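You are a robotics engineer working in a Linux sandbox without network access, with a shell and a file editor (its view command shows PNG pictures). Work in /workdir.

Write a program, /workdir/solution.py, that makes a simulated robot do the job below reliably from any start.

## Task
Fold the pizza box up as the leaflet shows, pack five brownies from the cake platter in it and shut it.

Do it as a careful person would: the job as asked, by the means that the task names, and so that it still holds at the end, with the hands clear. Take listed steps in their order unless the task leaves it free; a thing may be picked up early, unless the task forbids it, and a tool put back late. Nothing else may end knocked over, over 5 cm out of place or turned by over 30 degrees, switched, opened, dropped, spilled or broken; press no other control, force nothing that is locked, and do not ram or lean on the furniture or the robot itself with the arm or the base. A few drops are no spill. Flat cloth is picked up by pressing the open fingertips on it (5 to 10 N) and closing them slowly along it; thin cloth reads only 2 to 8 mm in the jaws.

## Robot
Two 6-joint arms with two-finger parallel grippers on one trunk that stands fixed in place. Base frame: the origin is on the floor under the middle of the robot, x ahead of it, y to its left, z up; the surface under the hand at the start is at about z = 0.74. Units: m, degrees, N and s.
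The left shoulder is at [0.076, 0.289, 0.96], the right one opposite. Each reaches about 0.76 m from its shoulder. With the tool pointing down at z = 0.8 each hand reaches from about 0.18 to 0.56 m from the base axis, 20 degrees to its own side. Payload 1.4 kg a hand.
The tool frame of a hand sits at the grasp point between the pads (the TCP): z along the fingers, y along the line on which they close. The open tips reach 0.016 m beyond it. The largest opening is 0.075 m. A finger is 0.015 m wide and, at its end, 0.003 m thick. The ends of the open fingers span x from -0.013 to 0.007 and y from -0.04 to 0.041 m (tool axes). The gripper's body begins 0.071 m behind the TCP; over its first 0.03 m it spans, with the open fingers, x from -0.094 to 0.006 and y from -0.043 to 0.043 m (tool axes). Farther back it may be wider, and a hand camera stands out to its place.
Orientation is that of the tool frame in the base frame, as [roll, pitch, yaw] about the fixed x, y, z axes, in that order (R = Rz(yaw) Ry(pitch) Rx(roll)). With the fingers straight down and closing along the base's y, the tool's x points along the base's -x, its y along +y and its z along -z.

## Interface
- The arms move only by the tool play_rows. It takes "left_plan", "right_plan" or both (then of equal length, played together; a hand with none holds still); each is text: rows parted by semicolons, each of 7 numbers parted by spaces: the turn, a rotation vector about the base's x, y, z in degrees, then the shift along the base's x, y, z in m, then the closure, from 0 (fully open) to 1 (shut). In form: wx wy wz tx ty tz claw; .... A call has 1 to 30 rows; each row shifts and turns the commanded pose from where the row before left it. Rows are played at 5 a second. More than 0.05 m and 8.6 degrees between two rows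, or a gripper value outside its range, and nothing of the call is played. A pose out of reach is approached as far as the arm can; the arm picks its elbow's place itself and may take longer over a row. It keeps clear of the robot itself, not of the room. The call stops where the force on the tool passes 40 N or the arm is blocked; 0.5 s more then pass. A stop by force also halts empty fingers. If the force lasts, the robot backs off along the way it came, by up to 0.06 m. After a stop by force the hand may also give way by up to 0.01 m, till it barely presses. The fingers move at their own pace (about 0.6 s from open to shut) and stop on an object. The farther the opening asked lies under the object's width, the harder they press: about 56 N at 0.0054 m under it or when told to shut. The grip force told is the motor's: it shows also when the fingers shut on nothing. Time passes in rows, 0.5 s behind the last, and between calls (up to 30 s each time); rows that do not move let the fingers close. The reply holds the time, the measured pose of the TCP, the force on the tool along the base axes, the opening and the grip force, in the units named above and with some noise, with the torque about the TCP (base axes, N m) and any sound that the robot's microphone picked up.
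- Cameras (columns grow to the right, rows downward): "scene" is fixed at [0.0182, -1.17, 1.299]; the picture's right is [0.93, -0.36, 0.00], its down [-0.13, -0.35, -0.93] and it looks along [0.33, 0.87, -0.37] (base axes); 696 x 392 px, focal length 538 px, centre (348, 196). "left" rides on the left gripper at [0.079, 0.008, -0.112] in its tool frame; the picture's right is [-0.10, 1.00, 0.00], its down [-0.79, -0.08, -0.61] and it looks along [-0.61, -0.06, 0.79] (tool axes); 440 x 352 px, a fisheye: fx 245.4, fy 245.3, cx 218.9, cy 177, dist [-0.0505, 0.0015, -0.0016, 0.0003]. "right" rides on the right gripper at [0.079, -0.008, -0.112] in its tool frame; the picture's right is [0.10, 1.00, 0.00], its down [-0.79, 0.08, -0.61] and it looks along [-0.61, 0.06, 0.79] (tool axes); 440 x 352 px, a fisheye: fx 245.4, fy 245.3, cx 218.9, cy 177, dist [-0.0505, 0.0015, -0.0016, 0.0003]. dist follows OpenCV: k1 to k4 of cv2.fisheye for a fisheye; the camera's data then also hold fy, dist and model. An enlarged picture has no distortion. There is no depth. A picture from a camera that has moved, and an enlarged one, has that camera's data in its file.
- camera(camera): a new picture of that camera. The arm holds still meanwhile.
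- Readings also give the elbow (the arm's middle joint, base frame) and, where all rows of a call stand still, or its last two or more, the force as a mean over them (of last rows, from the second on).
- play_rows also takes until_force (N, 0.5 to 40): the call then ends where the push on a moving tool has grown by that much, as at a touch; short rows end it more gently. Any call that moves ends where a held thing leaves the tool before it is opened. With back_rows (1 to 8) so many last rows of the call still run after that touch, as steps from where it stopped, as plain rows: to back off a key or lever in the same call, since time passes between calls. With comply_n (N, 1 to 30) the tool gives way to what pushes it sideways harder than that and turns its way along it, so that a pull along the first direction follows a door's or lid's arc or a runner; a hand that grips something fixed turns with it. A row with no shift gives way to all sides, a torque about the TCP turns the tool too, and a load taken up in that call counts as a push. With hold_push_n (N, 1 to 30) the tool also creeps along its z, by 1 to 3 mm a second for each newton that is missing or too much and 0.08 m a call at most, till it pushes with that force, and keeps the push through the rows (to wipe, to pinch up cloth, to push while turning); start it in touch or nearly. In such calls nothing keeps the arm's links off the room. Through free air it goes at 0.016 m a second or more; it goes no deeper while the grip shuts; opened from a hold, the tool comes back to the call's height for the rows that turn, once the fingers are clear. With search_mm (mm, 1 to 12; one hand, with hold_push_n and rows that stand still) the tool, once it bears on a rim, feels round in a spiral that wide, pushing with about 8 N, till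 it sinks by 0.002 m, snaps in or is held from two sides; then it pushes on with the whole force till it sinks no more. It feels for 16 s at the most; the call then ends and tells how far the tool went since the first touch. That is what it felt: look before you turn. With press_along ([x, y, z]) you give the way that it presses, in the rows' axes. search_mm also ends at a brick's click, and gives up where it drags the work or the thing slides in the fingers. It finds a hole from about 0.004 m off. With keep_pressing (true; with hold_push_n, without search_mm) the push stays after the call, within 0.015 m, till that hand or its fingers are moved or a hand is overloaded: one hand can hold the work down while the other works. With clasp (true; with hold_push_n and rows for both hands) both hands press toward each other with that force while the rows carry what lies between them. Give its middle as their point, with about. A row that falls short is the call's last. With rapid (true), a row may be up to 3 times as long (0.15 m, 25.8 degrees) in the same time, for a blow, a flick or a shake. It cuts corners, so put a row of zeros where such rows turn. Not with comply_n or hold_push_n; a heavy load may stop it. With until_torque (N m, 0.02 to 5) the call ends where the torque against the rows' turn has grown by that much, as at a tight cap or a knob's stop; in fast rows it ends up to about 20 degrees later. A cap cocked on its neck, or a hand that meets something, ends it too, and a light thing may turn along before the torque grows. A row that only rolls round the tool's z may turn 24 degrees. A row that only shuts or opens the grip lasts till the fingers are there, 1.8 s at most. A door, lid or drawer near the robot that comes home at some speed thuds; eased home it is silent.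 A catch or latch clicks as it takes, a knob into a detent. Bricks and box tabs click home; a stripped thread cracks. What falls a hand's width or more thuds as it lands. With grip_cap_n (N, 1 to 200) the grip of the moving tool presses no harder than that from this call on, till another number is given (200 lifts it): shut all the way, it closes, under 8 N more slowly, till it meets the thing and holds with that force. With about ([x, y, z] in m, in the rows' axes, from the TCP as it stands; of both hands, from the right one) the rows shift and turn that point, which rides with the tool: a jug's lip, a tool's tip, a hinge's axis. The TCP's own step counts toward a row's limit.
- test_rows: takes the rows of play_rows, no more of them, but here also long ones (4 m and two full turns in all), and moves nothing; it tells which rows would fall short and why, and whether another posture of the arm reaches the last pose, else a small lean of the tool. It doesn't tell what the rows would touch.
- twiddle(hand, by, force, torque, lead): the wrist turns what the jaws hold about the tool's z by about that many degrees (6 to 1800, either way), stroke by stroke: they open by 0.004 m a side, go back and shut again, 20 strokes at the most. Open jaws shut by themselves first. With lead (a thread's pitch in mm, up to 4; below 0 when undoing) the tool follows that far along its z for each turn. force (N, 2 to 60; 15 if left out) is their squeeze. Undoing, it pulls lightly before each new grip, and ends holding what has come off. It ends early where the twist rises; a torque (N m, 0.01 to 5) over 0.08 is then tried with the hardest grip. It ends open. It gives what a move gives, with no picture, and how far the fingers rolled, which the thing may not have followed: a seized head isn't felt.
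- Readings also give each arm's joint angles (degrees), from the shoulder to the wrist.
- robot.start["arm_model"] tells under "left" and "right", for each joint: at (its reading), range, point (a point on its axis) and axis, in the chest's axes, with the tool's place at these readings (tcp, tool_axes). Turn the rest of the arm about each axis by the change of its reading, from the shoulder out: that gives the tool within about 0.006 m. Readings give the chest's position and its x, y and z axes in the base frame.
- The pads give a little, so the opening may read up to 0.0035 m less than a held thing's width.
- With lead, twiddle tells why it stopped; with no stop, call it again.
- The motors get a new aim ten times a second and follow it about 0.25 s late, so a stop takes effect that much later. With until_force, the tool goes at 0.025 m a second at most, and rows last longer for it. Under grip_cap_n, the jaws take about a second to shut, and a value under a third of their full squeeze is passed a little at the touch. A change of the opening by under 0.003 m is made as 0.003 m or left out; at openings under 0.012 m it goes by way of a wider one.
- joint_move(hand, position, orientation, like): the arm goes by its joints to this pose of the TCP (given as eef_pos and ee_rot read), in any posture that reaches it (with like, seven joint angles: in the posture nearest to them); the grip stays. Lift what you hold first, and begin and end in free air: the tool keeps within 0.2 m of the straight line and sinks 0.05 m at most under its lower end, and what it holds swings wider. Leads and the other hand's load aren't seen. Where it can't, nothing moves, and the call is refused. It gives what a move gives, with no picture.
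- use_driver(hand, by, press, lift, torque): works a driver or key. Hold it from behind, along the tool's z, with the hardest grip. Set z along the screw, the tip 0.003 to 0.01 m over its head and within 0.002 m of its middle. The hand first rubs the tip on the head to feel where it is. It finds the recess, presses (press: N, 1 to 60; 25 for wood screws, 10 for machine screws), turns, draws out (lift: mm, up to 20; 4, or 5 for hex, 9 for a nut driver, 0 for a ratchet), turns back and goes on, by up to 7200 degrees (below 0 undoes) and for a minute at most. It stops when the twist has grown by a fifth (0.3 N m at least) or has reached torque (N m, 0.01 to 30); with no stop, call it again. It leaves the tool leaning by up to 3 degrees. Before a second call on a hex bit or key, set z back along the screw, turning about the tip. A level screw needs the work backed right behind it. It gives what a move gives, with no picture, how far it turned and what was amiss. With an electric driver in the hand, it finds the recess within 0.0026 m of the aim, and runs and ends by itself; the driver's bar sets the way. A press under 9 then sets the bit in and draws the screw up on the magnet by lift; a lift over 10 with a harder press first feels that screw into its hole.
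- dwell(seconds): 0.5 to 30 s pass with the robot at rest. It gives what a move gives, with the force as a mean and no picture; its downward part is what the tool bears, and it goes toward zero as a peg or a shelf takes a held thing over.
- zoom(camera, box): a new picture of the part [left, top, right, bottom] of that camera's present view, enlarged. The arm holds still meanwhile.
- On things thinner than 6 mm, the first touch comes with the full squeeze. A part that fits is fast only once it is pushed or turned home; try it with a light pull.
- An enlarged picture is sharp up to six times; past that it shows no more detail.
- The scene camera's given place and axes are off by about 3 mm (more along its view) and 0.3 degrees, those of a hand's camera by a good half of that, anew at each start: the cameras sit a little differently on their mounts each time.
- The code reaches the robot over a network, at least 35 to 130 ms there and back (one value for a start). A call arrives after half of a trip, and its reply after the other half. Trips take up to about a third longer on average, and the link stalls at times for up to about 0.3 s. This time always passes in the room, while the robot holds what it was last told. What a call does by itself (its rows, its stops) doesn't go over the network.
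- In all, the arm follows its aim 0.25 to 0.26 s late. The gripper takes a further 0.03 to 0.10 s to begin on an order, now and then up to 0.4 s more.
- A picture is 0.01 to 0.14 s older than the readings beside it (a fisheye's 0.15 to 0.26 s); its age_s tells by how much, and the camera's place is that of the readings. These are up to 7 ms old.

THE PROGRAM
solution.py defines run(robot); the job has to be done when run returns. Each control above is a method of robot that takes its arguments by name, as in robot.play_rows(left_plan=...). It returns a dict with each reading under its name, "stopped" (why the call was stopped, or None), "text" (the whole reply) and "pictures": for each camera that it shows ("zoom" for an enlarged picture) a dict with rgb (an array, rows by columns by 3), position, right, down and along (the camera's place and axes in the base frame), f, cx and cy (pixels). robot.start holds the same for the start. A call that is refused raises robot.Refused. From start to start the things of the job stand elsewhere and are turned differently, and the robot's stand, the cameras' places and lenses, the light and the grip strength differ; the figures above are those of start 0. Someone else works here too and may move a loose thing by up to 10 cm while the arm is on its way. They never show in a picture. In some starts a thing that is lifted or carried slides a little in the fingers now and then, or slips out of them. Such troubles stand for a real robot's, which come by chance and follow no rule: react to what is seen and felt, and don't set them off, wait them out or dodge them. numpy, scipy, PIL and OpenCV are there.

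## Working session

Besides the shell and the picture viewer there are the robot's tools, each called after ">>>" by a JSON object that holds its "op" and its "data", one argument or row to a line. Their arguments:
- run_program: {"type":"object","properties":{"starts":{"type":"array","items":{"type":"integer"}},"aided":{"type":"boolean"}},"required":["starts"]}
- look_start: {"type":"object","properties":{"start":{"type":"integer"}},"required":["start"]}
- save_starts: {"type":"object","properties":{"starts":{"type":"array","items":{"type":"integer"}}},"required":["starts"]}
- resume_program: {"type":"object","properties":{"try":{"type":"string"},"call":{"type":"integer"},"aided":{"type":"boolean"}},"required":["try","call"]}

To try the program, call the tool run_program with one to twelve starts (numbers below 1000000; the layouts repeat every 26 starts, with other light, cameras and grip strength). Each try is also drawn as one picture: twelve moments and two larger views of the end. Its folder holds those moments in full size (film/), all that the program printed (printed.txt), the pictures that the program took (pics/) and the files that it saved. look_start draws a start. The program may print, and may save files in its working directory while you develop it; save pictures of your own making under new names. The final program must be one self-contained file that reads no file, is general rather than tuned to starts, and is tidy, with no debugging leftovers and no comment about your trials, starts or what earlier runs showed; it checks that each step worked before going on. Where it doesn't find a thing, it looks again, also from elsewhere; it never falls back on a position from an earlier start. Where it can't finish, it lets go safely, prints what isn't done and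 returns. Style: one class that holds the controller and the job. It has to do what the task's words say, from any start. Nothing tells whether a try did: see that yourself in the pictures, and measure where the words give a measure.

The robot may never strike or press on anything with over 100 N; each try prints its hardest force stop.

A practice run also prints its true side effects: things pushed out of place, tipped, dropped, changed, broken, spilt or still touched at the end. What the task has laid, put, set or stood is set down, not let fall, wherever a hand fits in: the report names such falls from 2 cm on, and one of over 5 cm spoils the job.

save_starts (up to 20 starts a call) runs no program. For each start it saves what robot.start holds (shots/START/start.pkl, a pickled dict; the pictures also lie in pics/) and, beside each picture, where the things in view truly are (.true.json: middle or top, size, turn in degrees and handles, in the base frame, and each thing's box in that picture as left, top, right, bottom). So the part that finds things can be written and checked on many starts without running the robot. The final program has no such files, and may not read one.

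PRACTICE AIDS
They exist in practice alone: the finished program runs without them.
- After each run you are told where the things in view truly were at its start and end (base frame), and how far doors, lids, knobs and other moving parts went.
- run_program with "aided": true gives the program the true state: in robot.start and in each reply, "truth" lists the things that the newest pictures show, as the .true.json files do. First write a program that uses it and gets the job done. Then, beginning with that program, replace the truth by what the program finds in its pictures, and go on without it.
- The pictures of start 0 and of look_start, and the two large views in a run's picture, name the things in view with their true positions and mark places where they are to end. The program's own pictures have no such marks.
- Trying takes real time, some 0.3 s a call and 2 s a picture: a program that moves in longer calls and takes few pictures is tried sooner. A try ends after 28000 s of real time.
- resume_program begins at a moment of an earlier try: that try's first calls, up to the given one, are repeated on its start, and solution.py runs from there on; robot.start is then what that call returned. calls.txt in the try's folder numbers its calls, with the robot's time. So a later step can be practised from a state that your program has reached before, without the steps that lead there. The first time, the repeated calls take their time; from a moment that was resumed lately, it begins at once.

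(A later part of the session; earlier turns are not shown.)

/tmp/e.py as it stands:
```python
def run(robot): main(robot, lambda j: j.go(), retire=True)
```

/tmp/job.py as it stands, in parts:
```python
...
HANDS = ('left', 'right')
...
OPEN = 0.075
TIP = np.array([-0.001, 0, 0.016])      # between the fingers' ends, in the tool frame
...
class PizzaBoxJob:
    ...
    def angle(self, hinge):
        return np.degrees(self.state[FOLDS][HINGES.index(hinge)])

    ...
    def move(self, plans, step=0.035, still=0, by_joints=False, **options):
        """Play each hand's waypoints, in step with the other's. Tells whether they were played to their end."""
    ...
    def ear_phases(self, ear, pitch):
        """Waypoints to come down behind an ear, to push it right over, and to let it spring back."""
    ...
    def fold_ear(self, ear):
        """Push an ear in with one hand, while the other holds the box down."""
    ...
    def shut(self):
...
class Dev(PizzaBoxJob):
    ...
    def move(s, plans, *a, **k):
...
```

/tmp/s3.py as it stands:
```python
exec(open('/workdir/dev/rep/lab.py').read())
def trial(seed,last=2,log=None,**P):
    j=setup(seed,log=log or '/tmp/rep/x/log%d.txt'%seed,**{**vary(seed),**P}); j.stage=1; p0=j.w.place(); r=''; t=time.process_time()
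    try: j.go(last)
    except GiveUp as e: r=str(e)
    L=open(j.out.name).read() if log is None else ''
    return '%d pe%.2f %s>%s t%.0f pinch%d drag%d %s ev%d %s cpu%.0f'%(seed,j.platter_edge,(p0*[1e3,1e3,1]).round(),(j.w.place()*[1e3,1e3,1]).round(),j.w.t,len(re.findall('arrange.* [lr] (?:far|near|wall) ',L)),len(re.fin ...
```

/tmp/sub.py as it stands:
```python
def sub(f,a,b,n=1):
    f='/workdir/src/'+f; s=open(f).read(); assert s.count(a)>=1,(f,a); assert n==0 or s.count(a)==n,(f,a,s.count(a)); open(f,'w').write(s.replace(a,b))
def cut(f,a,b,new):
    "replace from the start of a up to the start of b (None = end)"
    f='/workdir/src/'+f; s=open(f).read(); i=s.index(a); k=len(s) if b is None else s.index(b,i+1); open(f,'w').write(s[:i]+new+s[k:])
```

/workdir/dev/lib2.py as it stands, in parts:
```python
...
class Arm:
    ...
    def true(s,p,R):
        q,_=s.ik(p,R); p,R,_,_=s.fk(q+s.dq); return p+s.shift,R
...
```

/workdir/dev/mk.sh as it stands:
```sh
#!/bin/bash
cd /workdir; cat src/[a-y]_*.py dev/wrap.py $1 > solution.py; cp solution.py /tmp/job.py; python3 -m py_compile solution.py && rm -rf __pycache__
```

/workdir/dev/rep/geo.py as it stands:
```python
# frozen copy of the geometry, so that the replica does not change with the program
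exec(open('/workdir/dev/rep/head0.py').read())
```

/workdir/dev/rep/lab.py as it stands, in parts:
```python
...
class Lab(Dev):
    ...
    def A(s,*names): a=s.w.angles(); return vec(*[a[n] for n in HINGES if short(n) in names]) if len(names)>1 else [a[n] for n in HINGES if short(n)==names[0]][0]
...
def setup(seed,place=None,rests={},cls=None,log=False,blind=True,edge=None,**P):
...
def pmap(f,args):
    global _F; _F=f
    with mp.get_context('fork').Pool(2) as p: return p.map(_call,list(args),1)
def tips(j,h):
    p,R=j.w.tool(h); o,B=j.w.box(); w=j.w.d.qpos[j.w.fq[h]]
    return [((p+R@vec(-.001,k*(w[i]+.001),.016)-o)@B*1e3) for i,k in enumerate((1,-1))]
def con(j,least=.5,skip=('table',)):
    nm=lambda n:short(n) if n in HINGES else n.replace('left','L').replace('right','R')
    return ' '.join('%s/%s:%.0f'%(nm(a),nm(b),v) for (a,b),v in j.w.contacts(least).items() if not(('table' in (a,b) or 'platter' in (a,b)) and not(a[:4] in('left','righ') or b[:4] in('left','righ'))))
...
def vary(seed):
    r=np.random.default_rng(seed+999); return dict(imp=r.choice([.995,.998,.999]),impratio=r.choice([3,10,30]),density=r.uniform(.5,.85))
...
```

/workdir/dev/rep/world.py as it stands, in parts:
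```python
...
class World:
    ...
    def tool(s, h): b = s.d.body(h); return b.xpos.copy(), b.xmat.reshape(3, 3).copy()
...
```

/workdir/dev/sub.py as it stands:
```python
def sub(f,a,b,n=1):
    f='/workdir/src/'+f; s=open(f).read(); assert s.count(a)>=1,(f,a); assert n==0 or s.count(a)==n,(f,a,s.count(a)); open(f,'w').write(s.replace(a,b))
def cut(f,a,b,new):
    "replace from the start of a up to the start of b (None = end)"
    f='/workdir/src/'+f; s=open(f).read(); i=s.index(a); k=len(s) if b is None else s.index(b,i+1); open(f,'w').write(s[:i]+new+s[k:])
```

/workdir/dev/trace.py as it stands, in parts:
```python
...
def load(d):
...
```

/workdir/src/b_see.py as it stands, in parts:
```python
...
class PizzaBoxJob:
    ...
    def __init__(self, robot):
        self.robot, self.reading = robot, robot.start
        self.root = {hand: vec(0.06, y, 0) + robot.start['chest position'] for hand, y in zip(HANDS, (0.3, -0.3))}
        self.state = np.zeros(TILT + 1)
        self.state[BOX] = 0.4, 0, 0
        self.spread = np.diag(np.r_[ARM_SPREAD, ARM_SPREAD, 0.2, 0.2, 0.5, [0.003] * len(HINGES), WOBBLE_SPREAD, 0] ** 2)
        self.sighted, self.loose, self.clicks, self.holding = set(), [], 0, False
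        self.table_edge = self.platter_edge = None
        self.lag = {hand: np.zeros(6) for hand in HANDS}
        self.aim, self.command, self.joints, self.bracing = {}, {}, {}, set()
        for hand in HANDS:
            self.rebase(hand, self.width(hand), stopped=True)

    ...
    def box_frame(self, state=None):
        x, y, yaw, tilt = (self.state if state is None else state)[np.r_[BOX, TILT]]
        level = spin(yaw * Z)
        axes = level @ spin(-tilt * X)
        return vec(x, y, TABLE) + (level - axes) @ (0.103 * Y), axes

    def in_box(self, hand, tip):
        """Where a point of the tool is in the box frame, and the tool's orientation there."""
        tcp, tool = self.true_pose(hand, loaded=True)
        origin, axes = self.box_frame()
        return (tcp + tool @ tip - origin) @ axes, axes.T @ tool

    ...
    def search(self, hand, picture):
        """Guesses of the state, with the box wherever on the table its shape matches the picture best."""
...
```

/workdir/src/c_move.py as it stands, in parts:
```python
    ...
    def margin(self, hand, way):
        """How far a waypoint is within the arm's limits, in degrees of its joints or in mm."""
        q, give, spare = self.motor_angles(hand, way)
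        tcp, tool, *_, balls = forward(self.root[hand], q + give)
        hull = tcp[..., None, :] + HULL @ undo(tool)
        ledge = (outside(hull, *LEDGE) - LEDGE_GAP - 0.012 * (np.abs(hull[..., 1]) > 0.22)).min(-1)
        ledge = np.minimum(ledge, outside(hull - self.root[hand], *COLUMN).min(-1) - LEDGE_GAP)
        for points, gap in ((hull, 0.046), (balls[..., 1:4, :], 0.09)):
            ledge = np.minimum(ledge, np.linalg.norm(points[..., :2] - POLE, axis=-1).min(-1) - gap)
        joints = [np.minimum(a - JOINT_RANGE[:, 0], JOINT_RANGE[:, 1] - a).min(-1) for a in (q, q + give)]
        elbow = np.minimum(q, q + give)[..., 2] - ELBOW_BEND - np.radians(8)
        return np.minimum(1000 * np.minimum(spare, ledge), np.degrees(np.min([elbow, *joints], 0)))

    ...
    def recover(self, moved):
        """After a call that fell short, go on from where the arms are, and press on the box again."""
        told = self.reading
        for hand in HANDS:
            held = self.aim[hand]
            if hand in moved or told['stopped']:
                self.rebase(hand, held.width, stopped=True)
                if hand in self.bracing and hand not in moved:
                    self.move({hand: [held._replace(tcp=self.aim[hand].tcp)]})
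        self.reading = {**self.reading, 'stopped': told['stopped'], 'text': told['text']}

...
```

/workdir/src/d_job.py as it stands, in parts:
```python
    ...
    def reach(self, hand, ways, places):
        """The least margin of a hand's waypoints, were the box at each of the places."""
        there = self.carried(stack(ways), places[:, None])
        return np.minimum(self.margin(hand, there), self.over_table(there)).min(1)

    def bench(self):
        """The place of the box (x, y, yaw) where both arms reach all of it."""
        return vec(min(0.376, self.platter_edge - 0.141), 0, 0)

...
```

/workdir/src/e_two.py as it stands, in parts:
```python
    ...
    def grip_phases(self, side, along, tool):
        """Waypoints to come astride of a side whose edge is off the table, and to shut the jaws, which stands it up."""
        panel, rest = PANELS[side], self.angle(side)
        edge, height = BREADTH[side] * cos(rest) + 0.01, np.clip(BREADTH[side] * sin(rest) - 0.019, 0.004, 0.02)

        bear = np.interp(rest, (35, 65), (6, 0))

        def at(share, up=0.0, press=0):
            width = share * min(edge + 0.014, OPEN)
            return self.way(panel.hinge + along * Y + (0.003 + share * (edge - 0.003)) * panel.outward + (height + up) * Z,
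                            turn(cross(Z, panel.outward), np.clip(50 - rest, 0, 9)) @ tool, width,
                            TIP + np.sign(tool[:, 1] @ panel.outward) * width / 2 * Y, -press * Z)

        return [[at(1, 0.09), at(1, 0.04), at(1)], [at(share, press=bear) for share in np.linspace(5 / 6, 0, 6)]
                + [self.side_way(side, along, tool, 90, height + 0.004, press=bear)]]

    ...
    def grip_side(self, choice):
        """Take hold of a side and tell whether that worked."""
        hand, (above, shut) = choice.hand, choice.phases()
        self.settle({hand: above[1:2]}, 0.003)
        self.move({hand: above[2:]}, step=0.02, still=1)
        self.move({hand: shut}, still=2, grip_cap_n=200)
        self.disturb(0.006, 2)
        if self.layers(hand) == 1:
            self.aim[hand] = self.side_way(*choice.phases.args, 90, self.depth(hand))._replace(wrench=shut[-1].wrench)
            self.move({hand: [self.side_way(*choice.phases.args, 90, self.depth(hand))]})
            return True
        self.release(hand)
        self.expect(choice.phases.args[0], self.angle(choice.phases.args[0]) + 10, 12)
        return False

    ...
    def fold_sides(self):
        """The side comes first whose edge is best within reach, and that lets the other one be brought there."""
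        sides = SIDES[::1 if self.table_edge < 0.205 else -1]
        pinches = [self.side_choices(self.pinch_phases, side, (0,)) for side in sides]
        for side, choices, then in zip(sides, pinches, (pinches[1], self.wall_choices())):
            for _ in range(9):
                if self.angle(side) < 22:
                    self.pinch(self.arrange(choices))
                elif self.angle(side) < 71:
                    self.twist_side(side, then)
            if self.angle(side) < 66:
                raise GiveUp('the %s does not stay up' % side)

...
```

```bash
cd /workdir; cat > /tmp/p.py <<'EOF'
exec(open('/tmp/sub.py').read())
sub('e_two.py','min(edge + 0.014, OPEN)','min(edge + 0.02, OPEN)')
sub('e_two.py','np.clip(50 - rest, 0, 9)) @ tool','4 * share) @ tool')
sub('e_two.py','np.linspace(5 / 6, 0, 6)]','np.linspace(7 / 8, 0, 8)]')
sub('e_two.py','np.interp(rest, (35, 65), (6, 0))','np.interp(rest, (30, 60), (6, 0))')
sub('e_two.py','''        self.move({hand: shut}, still=2, grip_cap_n=200)
''','''        self.move({hand: shut[:-1]}, grip_cap_n=30)
        self.move({hand: shut[-1:]}, still=2, grip_cap_n=200)
''')
sub('e_two.py','if self.angle(side) < 22:','if self.angle(side) < 27:')
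EOF
python3 /tmp/p.py; dev/mk.sh /tmp/e.py; cat > /tmp/t.py <<'EOF'
exec(open('/tmp/s3.py').read())
for r in pmap(trial,[(i,4) for i in (0,6,8,9,22,3)]): print(r)
EOF
python3 /tmp/t.py; grep -h -B1 WHY /tmp/rep/x/log{0,6,8,9,22,3}.txt | head -30
```

```text
0 pe0.58 [427. -40.   3.]>[383. -35.   1.] t273 pinch8 drag0 IW11 fS74 fFE86 fBE85 nS70 nFE84 nBE82 ev10  cpu32
6 pe0.48 [ 280. -100.   11.]>[339.   1.  -1.] t244 pinch11 drag1 IW16 fS77 fFE80 fBE79 nS73 nFE89 nBE90 ev1  cpu26
8 pe0.48 [287. -85.  -9.]>[365.   8.  -6.] t296 pinch10 drag1 IW10 fS80 fFE86 fBE88 nS83 nFE72 nBE93 ev13  cpu30
9 pe0.53 [357.  60.   2.]>[382. -28.   1.] t292 pinch10 drag0 IW13 fS77 fFE81 fBE83 nS81 nFE-7 ev5 an ear does not stay folded in cpu31
22 pe0.48 [314.  57. -12.]>[337. -13. -15.] t226 pinch10 drag0 fS78 fFE-6 fBE-21 nS35 ev36 the near side does not stay up cpu21
3 pe0.58 [379. -87. -15.]>[375.  -9.  -0.] t234 pinch8 drag0 IW16 fS72 fFE90 fBE89 nS72 nFE86 nBE91 ev8  cpu23
PLAN arrange:867 s-24 - r near back ear 0 cpu0.1
   WHY ledge=-8@2 all=-8@2
   WHY ledge=-17@2 all=-17@2
   WHY ledge=-37@2 all=-37@2
--
PLAN arrange:867 s-49 - r near back ear 0 cpu0.1
   WHY ledge=-18@1 all=-18@1
   WHY ledge=-22@2 all=-22@2
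   WHY ledge=-31@2 all=-31@2
--
PLAN arrange:867 s-0 - r near back ear 0 cpu0.1
   WHY ledge=-1@1 all=-1@1
   WHY ledge=-6@2 all=-6@2
   WHY ledge=-15@2 all=-15@2
--
PLAN arrange:867 s-15 - r near back ear 0 cpu0.0
   WHY ledge=-6@1 all=-6@1
   WHY ledge=-10@2 all=-10@2
   WHY ledge=-18@2 all=-18@2
--
PLAN arrange:867 s-0 - r near side 0.07 [90.  0.  0.] cpu0.1
   WHY ledge=-26@5 all=-26@5 j6=-12@8
   WHY ledge=-43@3 all=-43@3
   WHY ledge=-24@6 all=-24@6 j6=-6@8
--
PLAN arrange:867 s-1 - r near side 0.07 [90.  0.  0.] cpu0.0
   WHY ledge=-26@5 all=-26@5 j6=-11@8
   WHY ledge=-44@3 all=-44@3
   WHY ledge=-24@6 all=-24@6 j6=-5@8
--
```

```bash
cd /workdir; grep -v "^PLAN make\|SEE$" /tmp/rep/x/log9.txt | cut -c1-150 | sed -n '/stage3/,$p' | sed -n '10,52p'; echo; grep -v "^PLAN make\|SEE$" /tmp/rep/x/log22.txt | cut -c1-170 | sed -n '42,75p'
```

```text
#107 t166 arrange:872  |r -149,-100,103 w0.0 g42 F-1,1,-1 
#109 t168 fold_ear:1139  |r -149,-97,60 w0.0 g42 F1,1,1 
#110 t173 fold_ear:1140 B374,-27,-0.4 nS=104 nBE=-25 |r -99,-69,33 w0.0 g42 F-1,0,2 
#111 t176 fold_ear:1141 B375,-27,0.3 fBE=86 nS=83 nBE=-22 |r -54,-116,117 w0.0 g42 F1,2,1 
#113 t178 let_go:957 fS=81 nS=82 |l -10,79,108 w0.0 g42 F0,0,0 
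PLAN arrange:867 s10 - l far front ear 12 cpu0.0
#114 t180 arrange:872  |l 140,108,106 w0.0 g42 F-1,-1,0 
#116 t182 brace:945 fS=79 nS=80 |r -12,-80,25 w0.0 g42 F0,-3,1 
#117 t184 brace:946 fS=82 nS=83 |r -18,-80,4 w0.0 g42 F-2,-2,20 
#119 t185 fold_ear:1139  |l 145,102,68 w0.0 g42 F1,-1,-0 
#120 t187 fold_ear:1139  |l 144,106,65 w0.0 g42 F-2,0,-2 
#121 t188 fold_ear:1139  |l 140,106,56 w0.0 g42 F2,-1,-2 
MISS l 7
#122 t193 fold_ear:1140 fS=71 fFE=155 fBE=84 |l 89,64,36 w0.0 g42 F1,2,3 
#123 t196 fold_ear:1141 fS=77 fFE=85 nBE=-23 |l 57,112,115 w0.0 g42 F-2,-1,-0 
PLAN arrange:867 s12 - l near front ear 0 cpu0.0
#125 t198 arrange:872  |l -148,104,107 w0.0 g42 F1,-1,0 
#127 t199 fold_ear:1139  |l -150,102,58 w0.0 g42 F2,1,-2 
#128 t205 fold_ear:1140 B376,-27,0.1 nS=104 nFE=-29 |l -98,66,37 w0.0 g42 F1,-2,2 
#129 t207 fold_ear:1141 B376,-27,-0.1 fFE=84 nS=81 nFE=-27 nBE=-24 |l -56,117,120 w0.0 g42 F0,-1,-1 
#131 t210 let_go:957  |r -13,-78,104 w0.0 g42 F2,1,-1 
PLAN arrange:867 s12 - r near back ear 0 cpu0.0
#132 t212 park:790  |l -73,478,222 w75.0 g0 F-2,-2,2 
#133 t214 arrange:872  |r -152,-106,101 w0.0 g42 F-2,-1,-0 
#135 t217 brace:945  |l -18,74,24 w0.0 g42 F-1,-3,-0 
#136 t219 brace:946  |l -16,79,5 w0.0 g42 F-1,1,22 
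#138 t220 fold_ear:1139  |r -153,-106,57 w0.0 g42 F-0,-0,-2 
#139 t226 fold_ear:1140 B377,-27,-0.0 fBE=83 nS=103 nBE=-10 |r -101,-67,33 w0.0 g42 F-2,2,0 
#140 t228 fold_ear:1141 B378,-28,0.6 fFE=83 nS=81 nFE=-28 |r -56,-117,120 w0.0 g42 F0,-2,2 
#142 t231 let_go:957  |l -14,77,109 w0.0 g42 F-2,-2,1 
PLAN arrange:867 s12 - l near front ear 0 cpu0.0
#143 t233 park:790  |r -81,-422,222 w75.0 g0 F2,-1,-1 
#144 t234 arrange:872  |l -148,103,103 w0.0 g42 F1,-1,1 
#146 t237 brace:945  |r -15,-74,25 w0.0 g42 F0,-0,-0 
#147 t239 brace:946  |r -15,-77,5 w0.0 g42 F-0,1,24 
#149 t241 fold_ear:1139  |l -149,105,62 w0.0 g42 F-0,0,-1 
#150 t246 fold_ear:1140 B379,-28,0.2 nS=105 nFE=-23 |l -97,68,35 w0.0 g42 F-2,0,-2 
#151 t249 fold_ear:1141 B380,-29,-0.2 nS=81 nFE=-22 |l -57,118,113 w0.0 g42 F-1,-1,-2 
#153 t251 let_go:957 nS=80 |r -10,-75,107 w0.0 g42 F4,0,-2 
PLAN arrange:867 s12 - r near back ear 0 cpu0.0
#154 t253 park:790  |l -77,481,221 w75.0 g0 F2,-1,-1 
#155 t255 arrange:872  |r -153,-116,99 w0.0 g42 F0,2,1 
#157 t258 brace:945  |l -18,75,23 w0.0 g42 F-0,2,-0 

PLAN take_alon:905 s9 [338.   0.   0.] l far side 0 [-90.   0.   0.] cpu0.0
#45 t67 take_alon:908 B329,1,0.1 tilt1 fS=87 |l 151,-28,13 w2.1 g42 F-2,-0,3 
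#46 t71 twist_sid:1073 B328,-4,-2.8 tilt2 fS=146 fFE=-22 fBE=-47 nS=2 nW=2 |l 80,-7,16 w2.7 g31 F-3,-1,10 
#47 t74 twist_sid:1074 B336,-3,0.6 tilt1 fS=88 fFE=-11 fBE=-24 nS=1 |l 93,0,11 w2.9 g33 F-1,1,0 
PLAN take_alon:905 s-7 [326.   0. -14.] r near side 0.07 [90.  0.  0.] cpu0.3
#48 t75 take_alon:908 B322,-4,-13.3 nW=1 |l 79,-26,10 w2.9 g33 F0,-2,-0 
#49 t77 release:916 B322,-3,-13.4 fS=79 |l 96,-3,105 w30.0 g0 F-0,-0,-1 
PLAN arrange:867 s-0 - r near side 0.07 [90.  0.  0.] cpu0.1
   WHY ledge=-26@5 all=-26@5 j6=-12@8
   WHY ledge=-43@3 all=-43@3
   WHY ledge=-24@6 all=-24@6 j6=-6@8
#51 t80 park:790  |l -122,438,222 w73.7 g0 F2,0,0 
#52 t83 arrange:872 fS=78 |r -117,67,85 w75.0 g0 F1,-2,-0 
#54 t85 pinch:982  |r -116,72,17 w75.0 g0 F1,1,2 
#55 t87 pinch:983  |r -118,69,2 w75.0 g0 F-2,-1,-0  right hand out of reach in row 4: it would meet the robot
#56 t89 pinch:987  |r -117,68,2 w75.0 g0 F2,-2,1  right hand out of reach in row 1: it would meet the robot
#57 t91 pinch:988  |r -118,70,2 w59.4 g0 F-1,2,-2  right hand out of reach in row 1: it would meet the robot
#58 t93 pinch:993 fS=80 |r -107,71,18 w49.7 g0 F-1,1,23 
#59 t96 pinch:995 B322,-4,-13.4  |r -115,66,78 w75.0 g0 F1,2,1 
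PLAN arrange:867 s0 - r near side 0.07 [90.  0.  0.] cpu0.1
#61 t97 arrange:872 fS=78 |r -117,66,86 w75.0 g0 F-3,-2,-1 
#63 t99 pinch:982  |r -115,66,40 w75.0 g0 F0,-0,3  right hand out of reach in row 2: it would meet the robot
#64 t100 pinch:982  |r -116,66,40 w75.0 g0 F-0,0,-0  right hand out of reach in row 1: it would meet the robot
#65 t101 pinch:982  |r -116,64,40 w75.0 g0 F0,-2,-1  right hand out of reach in row 1: it would meet the robot
MISS r 25
#66 t104 pinch:983  |r -116,66,38 w75.0 g0 F-0,0,-0  right hand out of reach in row 1: it would meet the robot
#67 t106 pinch:987  |r -115,66,38 w75.0 g0 F2,0,2  right hand out of reach in row 1: it would meet the robot
#68 t108 pinch:988  |r -115,66,39 w59.1 g0 F1,-0,2  right hand out of reach in row 1: it would meet the robot
#69 t110 pinch:993  |r -106,63,17 w49.4 g0 F-2,1,20 
#70 t113 pinch:995  |r -117,67,78 w75.0 g0 F2,0,-1 
PLAN arrange:867 s-1 - r near side 0.07 [90.  0.  0.] cpu0.0
   WHY ledge=-26@5 all=-26@5 j6=-11@8
   WHY ledge=-44@3 all=-44@3
   WHY ledge=-24@6 all=-24@6 j6=-5@8
```

```bash
cd /workdir; ls shots | head -40 | tr '\n' ' '; ls shots/22 shots/22/pics; python3 - <<'EOF'
import json,glob
for s in range(26):
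    T={}
    for f in glob.glob('/workdir/shots/%d/**/*.true.json'%s,recursive=True):
        d=json.load(open(f)); d=d if isinstance(d,list) else d.get('things',d)
        for t in d:
            if t['name'] in('brownie',): T.setdefault('b',set()).add(tuple(round(v,3) for v in (t.get('centre') or t.get('top'))[:2]))
            elif 'platter' in t['name'] or t['name']=='pizza box': T[t['name']]=(t.get('centre') or t.get('top'),t.get('size'),t.get('yaw'))
    print(s,{k:v for k,v in T.items() if k!='b'},sorted(y for x,y in T.get('b',[])))
EOF
```

```text
0 1 10 11 12 13 14 15 16 17 18 19 2 20 21 22 23 24 25 3 4 5 6 7 8 9 shots/22:
pics
start.pkl

shots/22/pics:
000_left.json
000_left.png
000_left.true.json
000_right.json
000_right.png
000_right.true.json
000_scene.json
000_scene.png
000_scene.true.json
0 {'pizza box': ([0.428, -0.04, 0.741], [0.193, 0.203, 0.003], -177.0)} [-0.2, -0.122, -0.045, 0.033, 0.11]
1 {'pizza box': ([0.325, -0.022, 0.741], [0.193, 0.203, 0.003], 175.0)} [-0.15, -0.072, 0.005, 0.083, 0.16]
2 {'pizza box': ([0.351, -0.021, 0.741], [0.193, 0.203, 0.003], 173.0)} [-0.241, -0.164, -0.086, -0.009, 0.069]
3 {'pizza box': ([0.379, -0.087, 0.741], [0.193, 0.203, 0.003], 165.0)} [-0.2, -0.122, -0.045, 0.033, 0.11]
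4 {'pizza box': ([0.474, 0.182, 0.741], [0.193, 0.203, 0.003], 177.0)} [-0.1, -0.022, 0.055, 0.133, 0.21]
5 {'pizza box': ([0.426, -0.003, 0.741], [0.193, 0.203, 0.003], -179.0)} [-0.2, -0.122, -0.045, 0.033, 0.11]
6 {'pizza box': ([0.28, -0.1, 0.741], [0.193, 0.203, 0.003], -169.0)} [-0.25, -0.172, -0.095, -0.017, 0.06]
7 {'pizza box': ([0.446, 0.147, 0.741], [0.193, 0.203, 0.003], 180.0)} [-0.1, -0.022, 0.055, 0.133, 0.21]
8 {'pizza box': ([0.287, -0.085, 0.741], [0.193, 0.203, 0.003], 171.0)} [-0.25, -0.172, -0.095, -0.017, 0.06]
9 {'pizza box': ([0.357, 0.06, 0.741], [0.193, 0.203, 0.003], -178.0)} [-0.1, -0.022, 0.055, 0.133, 0.21]
10 {'pizza box': ([0.449, 0.012, 0.741], [0.193, 0.203, 0.003], -172.0)} [-0.15, -0.072, 0.005, 0.083, 0.16]
11 {'pizza box': ([0.392, -0.055, 0.741], [0.193, 0.203, 0.003], 168.0)} [-0.25, -0.172, -0.095, -0.017, 0.06]
12 {'pizza box': ([0.377, 0.054, 0.741], [0.193, 0.203, 0.003], -174.0)} [-0.1, -0.022, 0.055, 0.133, 0.21]
13 {'pizza box': ([0.476, -0.11, 0.741], [0.193, 0.203, 0.003], 174.0)} [-0.25, -0.172, -0.095, -0.017, 0.06]
14 {'pizza box': ([0.338, -0.104, 0.741], [0.193, 0.203, 0.003], 168.0)} [-0.244, -0.167, -0.089, -0.012, 0.066]
15 {'pizza box': ([0.395, 0.103, 0.741], [0.193, 0.203, 0.003], 157.0)} [-0.15, -0.072, 0.005, 0.083, 0.16]
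16 {'pizza box': ([0.37, 0.018, 0.741], [0.193, 0.203, 0.003], -167.0)} [-0.15, -0.072, 0.005, 0.083, 0.16]
17 {'pizza box': ([0.391, -0.064, 0.741], [0.193, 0.203, 0.003], -167.0)} [-0.2, -0.122, -0.045, 0.033, 0.11]
18 {'pizza box': ([0.406, 0.026, 0.741], [0.193, 0.203, 0.003], 170.0)} [-0.141, -0.063, 0.014, 0.092, 0.169]
19 {'pizza box': ([0.327, -0.082, 0.741], [0.193, 0.203, 0.003], 174.0)} [-0.2, -0.122, -0.045, 0.033, 0.11]
20 {'pizza box': ([0.376, 0.053, 0.741], [0.193, 0.203, 0.003], -179.0)} [-0.15, -0.072, 0.005, 0.083, 0.16]
21 {'pizza box': ([0.449, -0.026, 0.741], [0.193, 0.203, 0.003], -179.0)} [-0.25, -0.172, -0.095, -0.017, 0.06]
22 {'pizza box': ([0.32, 0.05, 0.741], [0.193, 0.203, 0.003], 170.0)} [-0.2, -0.122, -0.045, 0.033, 0.11]
23 {'pizza box': ([0.452, 0.036, 0.741], [0.193, 0.203, 0.003], 173.0)} [-0.1, -0.022, 0.055, 0.133, 0.21]
24 {'pizza box': ([0.446, -0.017, 0.741], [0.193, 0.203, 0.003], 164.0)} [-0.25, -0.172, -0.095, -0.017, 0.06]
25 {'pizza box': ([0.44, -0.189, 0.741], [0.193, 0.203, 0.003], -170.0)} [-0.3, -0.222, -0.145, -0.067, 0.01]
```

View /workdir/shots/22/pics/000_scene.png

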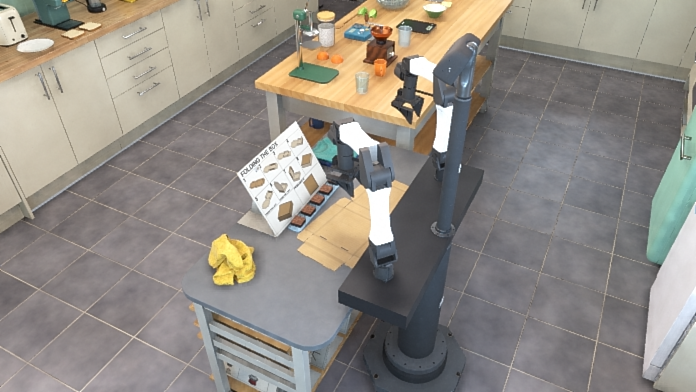

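```bash
cd /workdir; cat > /tmp/p.py <<'EOF'
exec(open('/tmp/sub.py').read())
sub('d_job.py','self.platter_edge - 0.141','self.platter_edge - 0.134')
sub('b_see.py','''        self.lag = {hand: np.zeros(6) for hand in HANDS}
''','''        self.lag, self.shy = {hand: np.zeros(6) for hand in HANDS}, dict.fromkeys(HANDS, 0.003)
''')
sub('c_move.py','''1000 * np.minimum(spare, ledge)''','''1000 * np.minimum(spare, ledge - self.shy[hand])''')
sub('c_move.py','''            held = self.aim[hand]
''','''            held = self.aim[hand]
            self.shy[hand] += 0.001 * bool(re.search(hand + ' hand out of reach.*meet the robot', told['text']))
''')
EOF
python3 /tmp/p.py; dev/mk.sh /tmp/e.py; grep -h -o "[a-z]* hand[^|]*meet the robot.\{0,40\}" runs/05[4-6]*/log.txt | sort | uniq -c | head -5;  grep -h -o ".\{60\}meet the robot.\{0,40\}" runs/05[4-6]*/log.txt | head -3; cat > /tmp/t.py <<'EOF'
exec(open('/workdir/dev/rep/lab.py').read())
j=setup(9,(.374,-.027,0),dict(fS=80,nS=82,fFE=-30,fBE=85,nBE=-35,nFE=-35),edge=.53,log=True,**vary(9))
def hook(w):
    if w.t>getattr(j,'nx',0) and j.bracing: j.nx=w.t+.29; print('%.1f'%w.t,'nS%.0f nBE%.0f'%(j.A('nS'),j.A('nBE')),tips(j,'right')[0],con(j))
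j.w.hook=hook
j.fold_ear('near back ear')
print([ (j.in_box('right',TIP)[0]*0+((w.tcp+w.tool@TIP-j.box_frame()[0])@j.box_frame()[1])*1e3).round() for w in j.ear_phases('near front ear',0)[1]])
EOF
python3 /tmp/t.py
```

```text
      1 right hand out of reach, approached as far as the arm can: row 1 (row 1: the arm would meet the robot's body; short by 0.005 m and 0.0 degree
      1 right hand out of reach, approached as far as the arm can: row 1 (row 1: the arm would meet the robot's body; short by 0.013 m and 1.0 degree
      1 right hand out of reach, approached as far as the arm can: row 1 (row 1: the arm would meet the robot's body; short by 0.014 m and 1.0 degree
      2 right hand out of reach, approached as far as the arm can: row 1 (row 1: the arm would meet the robot's body; short by 0.024 m and 1.0 degree
      1 right hand out of reach, approached as far as the arm can: row 1 (row 1: the arm would meet the robot's body; short by 0.025 m and 1.0 degree
proached as far as the arm can: row 4 (row 4: the arm would meet the robot's body; short by 0.005 m and 1.0 degree
proached as far as the arm can: row 1 (row 1: the arm would meet the robot's body; short by 0.026 m and 4.0 degree
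proached as far as the arm can: row 1 (row 1: the arm would meet the robot's body; short by 0.034 m and 5.0 degree
#0 t0 setup:51 B357,60,2.0  SEE
#0 t0 setup:51  SEE
PLAN arrange:868 s12 - r near back ear 0 cpu0.0
#1 t3 arrange:873 B374,-27,-0.0 fS=81 fFE=-30 fBE=85 nS=82 nFE=-35 nBE=-35 |r -149,-100,101 w0.0 g42 F-0,-2,-1 
#2 t3 arrange:874  SEE
#3 t6 brace:946  |l -17,76,22 w0.0 g42 F1,1,-1 
#4 t8 brace:947 fS=82 |l -15,79,5 w0.0 g42 F1,2,21 
8.3 nS83 nBE-35 [-149.3  -98.1  101. ] floor/Lf1:20
#5 t8 brace:951  SEE
8.6 nS83 nBE-35 [-149.3  -98.1  101. ] floor/Lf1:21
8.9 nS83 nBE-35 [-153.5 -103.5   76.6] floor/Lf1:21
9.2 nS83 nBE-35 [-150.4 -103.    65.1] floor/Lf1:21
9.5 nS83 nBE-35 [-149.  -102.    64.2] floor/Lf1:21
#6 t10 fold_ear:1140  |r -147,-103,64 w0.0 g42 F-0,-0,-3 
9.8 nS83 nBE-35 [-149.  -102.    64.2] floor/Lf1:21
10.1 nS83 nBE-35 [-149.2 -101.7   56.8] floor/Lf1:21
10.4 nS83 nBE-35 [-150.6 -103.1   29.1] floor/Lf1:21
10.7 nS83 nBE-23 [-140.1 -119.6   25.5] floor/Lf1:21
11.0 nS89 nBE-3 [-123.  -131.2   27.8] floor/Lf1:21 nBE/Rf-1:2
11.3 nS101 nBE8 [-104.3 -135.8   29.8] floor/Lf1:17 nBE/Rf1:2
11.6 nS108 nBE8 [ -98.6 -137.5   28.9] floor/Lf1:23 L/nBE:4 nBE/Rf1:3
11.9 nS111 nBE7 [ -96.3 -139.7   29.2] floor/Lf1:23 L/nBE:3 nBE/Rf1:3
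12.2 nS115 nBE7 [ -93.  -142.2   28.2] floor/Lf1:23 L/nBE:5 nBE/Rf1:2 nBE/Rf-1:2
12.5 nS117 nBE7 [ -90.4 -140.5   30.8] floor/Lf1:17 L/nBE:3 nBE/Rf-1:4
12.8 nS121 nBE6 [ -87.2 -132.    32.9] floor/Lf1:15 nBE/Rf-1:4
13.1 nS124 nBE2 [ -84.9 -121.7   35. ] floor/Lf1:16 L/nBE:1
13.4 nS126 nBE-0 [ -84.2 -113.7   34.6] floor/Lf1:25 nBE/Rf-1:3
13.7 nS125 nBE-3 [ -85.1 -110.9   34.8] floor/Lf1:26 nBE/Rf-1:4
14.0 nS120 nBE-30 [-90.  -98.9  34.2] floor/Lf1:24 nS/Rf-1:3
14.3 nS116 nBE-30 [-94.2 -90.9  33.1] floor/Lf1:23 nS/Rf-1:3
14.6 nS112 nBE-30 [-99.  -86.5  32.3] floor/Lf1:23 nS/Rf-1:2
14.9 nS112 nBE-30 [-98.9 -86.3  32.2] floor/Lf1:23 nS/Rf-1:2
15.2 nS112 nBE-30 [-99.  -86.3  32.2] floor/Lf1:23 nS/Rf-1:2
#7 t15 fold_ear:1141 B375,-27,0.3 nS=112 nBE=-30 |r -94,-86,33 w0.0 g42 F-1,-1,3  right hand out of reach in row 17: it would meet the other arm
15.5 nS112 nBE-30 [-99.  -86.2  32.2] floor/Lf1:23 nS/Rf-1:2
15.8 nS112 nBE-30 [-99.1 -85.9  32.1] floor/Lf1:23 nS/Rf-1:2
16.1 nS117 nBE-30 [-94.5 -86.5  32.7] floor/Lf1:23
16.4 nS119 nBE-30 [ -91.3 -100.2   35.4] floor/Lf1:22 nS/Rf-1:4
16.7 nS112 nBE-21 [ -93.  -104.3   46.9] floor/Lf1:24
17.0 nS84 nBE-29 [ -73.7 -110.8   89.3] floor/Lf1:23
17.3 nS84 nBE-29 [ -77.7 -113.8  109.9] floor/Lf1:23
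17.6 nS83 nBE-29 [ -81.9 -116.4  112.4] floor/Lf1:23
17.9 nS83 nBE-29 [ -82.  -116.4  112.4] floor/Lf1:23
#8 t18 fold_ear:1142 nS=83 nBE=-29 |r -78,-118,113 w0.0 g42 F0,0,0  right hand out of reach in row 1: it would meet the other arm
#9 t18 fold_ear:1145  SEE
[array([-148.,  116.,   19.]), array([-144.,  128.,   20.]), array([-133.,  139.,   22.]), array([-120.,  146.,   24.]), array([-104.,  149.,   27.]), array([-86., 144.,  30.]), array([-73., 136.,  33.]), array([-63., 122.,  34.]), array([-58., 108.,  35.]), array([-58.,  93.,  35.]), array([-64.,  78.,  34.]), array([-73.,  67.,  33.]), array([-83.,  60.,  31.])]
```

```bash
cd /workdir; grep -n "stiff\|damp\|armature\|s\.k\b\|yield" dev/rep/world.py | cut -c1-260
```

```text
6:P0 = dict(density=0.75, moment=1.0, keep=0.58, band=0.07, damp=0.012, mu_table=0.55, mu_pad=0.75, mu_card=0.45, dt=0.002, imp=0.998, tc=0.006,
36:            head = '<body name="%s" pos="%s"><joint name="%s" axis="%s" damping="%g" armature="%g" range="%s" solreflimit="0.006 1" solimplimit="0.99 0.999 0.01" solimpfriction="0.99 0.999 0.001" frictionloss="0.001" stiffness="0.1"/>' % (
37:                name, f(p.hinge - PANELS[p.parent].hinge), name, f(np.cross(p.outward, Z)), P['damp'] * L / .2, P['arm'] * (4 if name.split()[-1] in ('ear', 'wing') else 1.5), '-1.5 1.6' if name == 'wall top' else '-2.5 3.05')
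41:        J = lambda k, ax: '<joint name="%s%d" axis="%s" armature="%g" damping="%g" frictionloss="0.1" solimpfriction="0.999 0.9999 0.001" solreffriction="0.004 1"/>' % (h, k, ax, (0.032, 0.004)[k > 2], (5, 1.2)[k > 2])
45:            fingers += '<body name="%sf%d" gravcomp="1">%s<joint name="%sf%d" type="slide" axis="0 %d 0" range="0 0.0375" armature="0.3" damping="25" solreflimit="0.004 1" solimplimit="0.99 0.999 0.001"/>%s</body>' % (h, k, I(0.05, NONE), h, k, k, mesh(v, '
127:        s.m.jnt_stiffness[s.hj] = M / e; s.m.qpos_spring[s.hq] = s.rest; s.m.dof_frictionloss[s.hv] = s.P['band'] * M
```

```bash
cd /workdir; sed -n '116,130p' dev/rep/world.py | cut -c1-330; grep -n "s\.M\b\|s\.M =" dev/rep/world.py | cut -c1-300; grep -h "fold_ear\|sweep" runs/054_start{0,4}/log.txt | grep "[FB]E=" | cut -c1-150 | head -30
```

```text
    def contacts(s, least=0.5):
        out = {}; F = np.zeros(6)
        for i, c in enumerate(s.d.contact):
            mujoco.mj_contactForce(s.m, s.d, i, F); k = tuple(sorted(s.m.geom(g).name or s.m.body(s.m.geom_bodyid[g]).name for g in c.geom)); out[k] = out.get(k, 0) + F[0]
        return {k: v for k, v in out.items() if v > least}
    # ---- dynamics
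    def hinges(s):
        th, k = s.d.qpos[s.hq], s.P['keep']; e0 = np.radians(15); e = e0 + np.abs(s.rest) * (1 - k) / k
        over = th - s.rest; ex = np.sign(over) * np.maximum(np.abs(over) - e, 0)
        s.rest += ex * np.where(ex * s.rest >= 0, k, 1); e = e0 + np.abs(s.rest) * (1 - k) / k; s.peak = np.maximum(s.peak, th)
        M = s.M * (0.72 + 0.2 * (np.abs(s.rest) + e) / 1.57)
        s.m.jnt_stiffness[s.hj] = M / e; s.m.qpos_spring[s.hq] = s.rest; s.m.dof_frictionloss[s.hv] = s.P['band'] * M
    def advance(s, T):
        m, d = s.m, s.d; n = round(0.02 / s.P['dt'])
        for _ in range(round(T / 0.02)):
80:        s.M = np.array([(LENGTH.get(h) or LENGTH[h.split()[-1]]) * (P['ear'] if 'ear' in h.split() else 1) for h in HINGES]) * P['moment']; s.rest = np.zeros(len(HINGES)); s.peak = np.zeros(len(HINGES))
126:        M = s.M * (0.72 + 0.2 * (np.abs(s.rest) + e) / 1.57)
#81 t147 sweep:1046 fFE=-29 fS=148 fBE=-29 |l 30,74,22 w74.9 g0 F2,1,21 |r -67,-48,4 w0.0 g42 F-2,-3,29 
#82 t149 sweep:1047 fFE=-11 fS=78 fBE=-11 |l 81,74,54 w74.9 g0 F-2,2,0 |r -67,-48,4 w0.0 g42 F1,-2,28 
#133 t246 sweep:1046 B440,51,-7.0 nFE=-58 nS=156 nBE=-58 |l -26,76,19 w74.9 g0 F-2,1,22 |r 17,-49,7 w0.0 g43 F1,-2,24 
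#134 t248 sweep:1047 nFE=-28 nS=82 nBE=-30 |l -71,76,45 w74.9 g0 F2,-0,-1 |r 17,-49,7 w0.0 g44 F1,-2,25 
#56 t102 sweep:1046 B395,118,9.0 fFE=-40 fS=151 nBE=1 fBE=-40 |l 19,78,25 w74.2 g0 F1,-1,24 |r -26,-87,2 w0.0 g36 F0,1,23 
#57 t104 sweep:1047 fFE=-25 fS=80 fBE=-25 |l 78,76,52 w74.5 g0 F-2,0,0 |r -26,-86,3 w0.0 g36 F-0,1,22 
#130 t234 sweep:1046 B500,56,-2.0 nFE=-41 nS=151 nBE=-41 |l -26,76,22 w75.0 g0 F-1,1,26 |r -20,-52,4 w0.0 g41 F-0,-1,18 
#131 t236 sweep:1047 nFE=-24 nS=80 nBE=-24 |l -74,76,43 w75.0 g0 F0,1,-0 |r -18,-52,5 w0.0 g41 F3,-0,18 
```

```bash
cd /workdir; sed -n '6,9p;66,79p' dev/rep/world.py | cut -c1-330; grep -h "ear" runs/054_start{0,4,13}/log.txt | grep -v SEE| grep "[FB]E=" | cut -c1-170 | head -30
```

```text
P0 = dict(density=0.75, moment=1.0, keep=0.58, band=0.07, damp=0.012, mu_table=0.55, mu_pad=0.75, mu_card=0.45, dt=0.002, imp=0.998, tc=0.006,
          impratio=10, arm_fric=1.15, err=1.0, arm=4e-5, ear=1.0, noslip=0, slot=(0.0905, 0.0968))
def f(a): return ' '.join('%.6g' % v for v in np.ravel(a))
def prism(o, z0=-CARD / 2, z1=CARD / 2): return np.r_[np.c_[o[:, :2], [z0] * len(o)], np.c_[o[:, :2], [z1] * len(o)]]
        ''.join('<joint joint1="%sf1" joint2="%sf-1" solref="0.004 1" solimp="0.99 0.999 0.001"/>' % (h, h) for h in HANDS),
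        ''.join(''.join('<position joint="%s%d" kp="%g"/>' % (h, k, STIFFNESS[k] / (1 + FLEX)) for k in range(6)) + '<position joint="%sf1" kp="41500" kv="150" forcerange="-112 112"/>' % h for h in HANDS))
RAYS = {}
class World:
    class Refused(Exception): pass
    def __init__(s, n, blind=False, **P):
        s.P = P = {**P0, **P}; s.rng = rng = np.random.default_rng(n); s.blind = blind; s.n = n
        st, place, brownies = layout(n); s.cams = {h: {k: v for k, v in st['pictures'][h].items() if k != 'rgb'} for h in HANDS}; s.chest = np.array(st['chest position'])
        for k, sp in (('moment', .15), ('keep', .03), ('mu_table', .1), ('mu_pad', .08)): P[k] *= 1 + sp * rng.uniform(-1, 1)
        s.root = {h: vec(.06, y, 0) + s.chest for h, y in zip(HANDS, (.3, -.3))}; s.err = {h: rng.normal(size=21).clip(-2, 2) * ARM_SPREAD * .7 * P['err'] for h in HANDS}
        for h in HANDS: s.err[h][6:12] = np.abs(s.err[h][6:12]) * .5
        s.wave = {h: (rng.normal(size=(6, 6)) * 2, rng.uniform(0, 7, 6)) for h in HANDS}; s.phase = rng.uniform(0, 7, (4, 12))
        s.m = m = mujoco.MjModel.from_xml_string(build(P, {h: s.root[h] + s.err[h][12:15] for h in HANDS}, brownies)); s.d = d = mujoco.MjData(m)
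        s.hj = np.array([m.joint(h).id for h in HINGES]); s.hq, s.hv = m.jnt_qposadr[s.hj], m.jnt_dofadr[s.hj]
```

```bash
cd /workdir; grep -n "^LENGTH" dev/rep/world.py | cut -c1-300; grep -h "[FB]E=1[0-9][0-9]\|[FB]E=[789][0-9]" runs/054_start{0,4,13,1,3}/log.txt | grep -v "SEE\|MARK" | cut -c1-170 | head -30
```

```text
5:LENGTH = {'front wall': .196, 'wall top': .188, 'inner wall': .188, 'back wall': .194, 'lid': .187, 'flap': .176, 'side': .198, 'ear': .047, 'wing': .18}
#189 t347 nudge:1114 fBE=156 fS=72 |r 83,-64,25 w0.0 g42 F-2,-2,0 
#190 t349 nudge:1115 fBE=81 |r 55,-115,104 w0.0 g43 F-0,1,-1 
#230 t416 nudge:1114 nFE=152 nS=72 |l -87,62,41 w0.0 g43 F1,0,1 
#231 t418 nudge:1115 nFE=79 |l -61,121,126 w0.0 g43 F-0,-0,-1 
#245 t439 nudge:1114 fFE=152 fS=72 |l 95,65,52 w0.0 g43 F-1,2,0 
#246 t441 nudge:1115 fFE=79 fS=76 |l 71,113,129 w0.0 g43 F-1,-0,-1 
#289 t511 roll:1219 WT=71 IW=10 FW=84 nFE=99 fFE=104 nS=82 |l -15,87,51 w56.5 g2 F-1,0,5 
#290 t513 roll:1222 WT=88 IW=13 FW=86 nFE=102 fFE=110 nS=90 |l -14,84,39 w51.1 g2 F0,-1,7 
#292 t518 roll:1222 WT=84 IW=22 nFE=99 fFE=108 |l -13,84,37 w51.8 g4 F2,-2,21 
#293 t520 roll:1222 WT=81 IW=26 nFE=94 fFE=107 nS=89 |l -13,85,36 w51.5 g3 F1,-1,19 
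#294 t522 roll:1222 WT=77 IW=34 nFE=89 fFE=105 nS=87 |l -13,85,34 w51.5 g3 F1,-1,19 
#295 t524 roll:1222 WT=69 IW=48 FW=87 fFE=103 |l -13,86,30 w51.5 g4 F1,-2,17 
#297 t528 recover:745 IW=55 WT=67 fFE=99 nS=86 |r -1,-68,6 w0.0 g43 F2,-1,17 
#300 t532 recover:745 WT=83 fFE=89 nS=89 |r -2,-68,6 w0.0 g43 F1,-0,18 
#306 t548 roll:1230 IW=54 WT=51 FW=52 nFE=81 nS=82 fFE=80 |l -10,97,103 w26.6 g0 F0,-1,-1 
#312 t559 roll:1219 IW=56 WT=40 FW=80 nFE=91 fFE=97 nS=80 |l -16,89,47 w56.2 g1 F-0,-0,4 
#313 t562 roll:1222 IW=64 WT=38 FW=89 nFE=103 fFE=109 nS=84 |l -15,83,40 w51.5 g4 F-1,-1,9 
#314 t564 roll:1222 IW=71 WT=35 FW=91 nFE=105 fFE=111 nS=86 |l -14,81,35 w51.5 g3 F1,-2,13 
#315 t566 roll:1222 FW=88 IW=84 WT=72 nFE=89 fFE=89 nS=89 |l -19,103,6 w50.4 g0 F1,-3,13 
#320 t580 roll:1230 IW=60 WT=49 FW=52 nFE=81 nS=82 fFE=81 |l -15,100,98 w27.4 g0 F-1,1,-0 
#328 t593 lock:1245 IW=64 WT=47 FW=63 nFE=96 fFE=96 nS=84 fS=84 |l -17,87,58 w0.0 g43 F-1,-1,12 
#329 t596 lock:1246 IW=68 WT=52 nFE=94 fFE=94 nS=91 fS=91 |l -18,86,53 w0.0 g43 F1,-1,28 
#330 t598 lock:1247 B418,40,0.0 IW=60 WT=49 FW=52 nFE=81 fFE=82 nS=82 fS=82 |l -16,95,122 w0.0 g43 F-1,0,-0 
#336 t607 lock:1245 fFE=98 IW=65 WT=47 FW=63 fS=84 nFE=97 nS=84 |l 53,82,58 w0.0 g43 F1,-2,9 
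#337 t610 lock:1246 fFE=95 IW=69 WT=51 fS=90 nFE=94 nS=90 |l 52,82,54 w0.0 g43 F-0,-1,24 
#338 t613 lock:1247 B417,40,0.0 IW=60 fFE=82 WT=49 FW=52 fS=82 nFE=81 nS=82 |l 56,93,128 w0.0 g43 F1,-1,-0 
#344 t621 lock:1245 nFE=98 IW=64 WT=48 FW=64 nS=84 fFE=98 fS=84 |l -46,83,58 w0.0 g43 F-1,-1,10 
#345 t624 lock:1246 nFE=96 IW=71 WT=49 nS=91 fFE=96 fS=91 |l -48,83,52 w0.0 g43 F-0,-2,26 
#346 t626 lock:1247 B415,43,1.0 IW=60 nFE=81 FW=52 nS=82 fFE=82 fS=82 |l -45,94,122 w0.0 g43 F-0,-1,-1 
#355 t643 roll:1219 IW=56 WT=42 FW=77 nFE=87 nS=81 fFE=96 |l -14,92,48 w56.5 g1 F-0,0,3 grep: runs/054_start3/log.txt: No such file or directory
```

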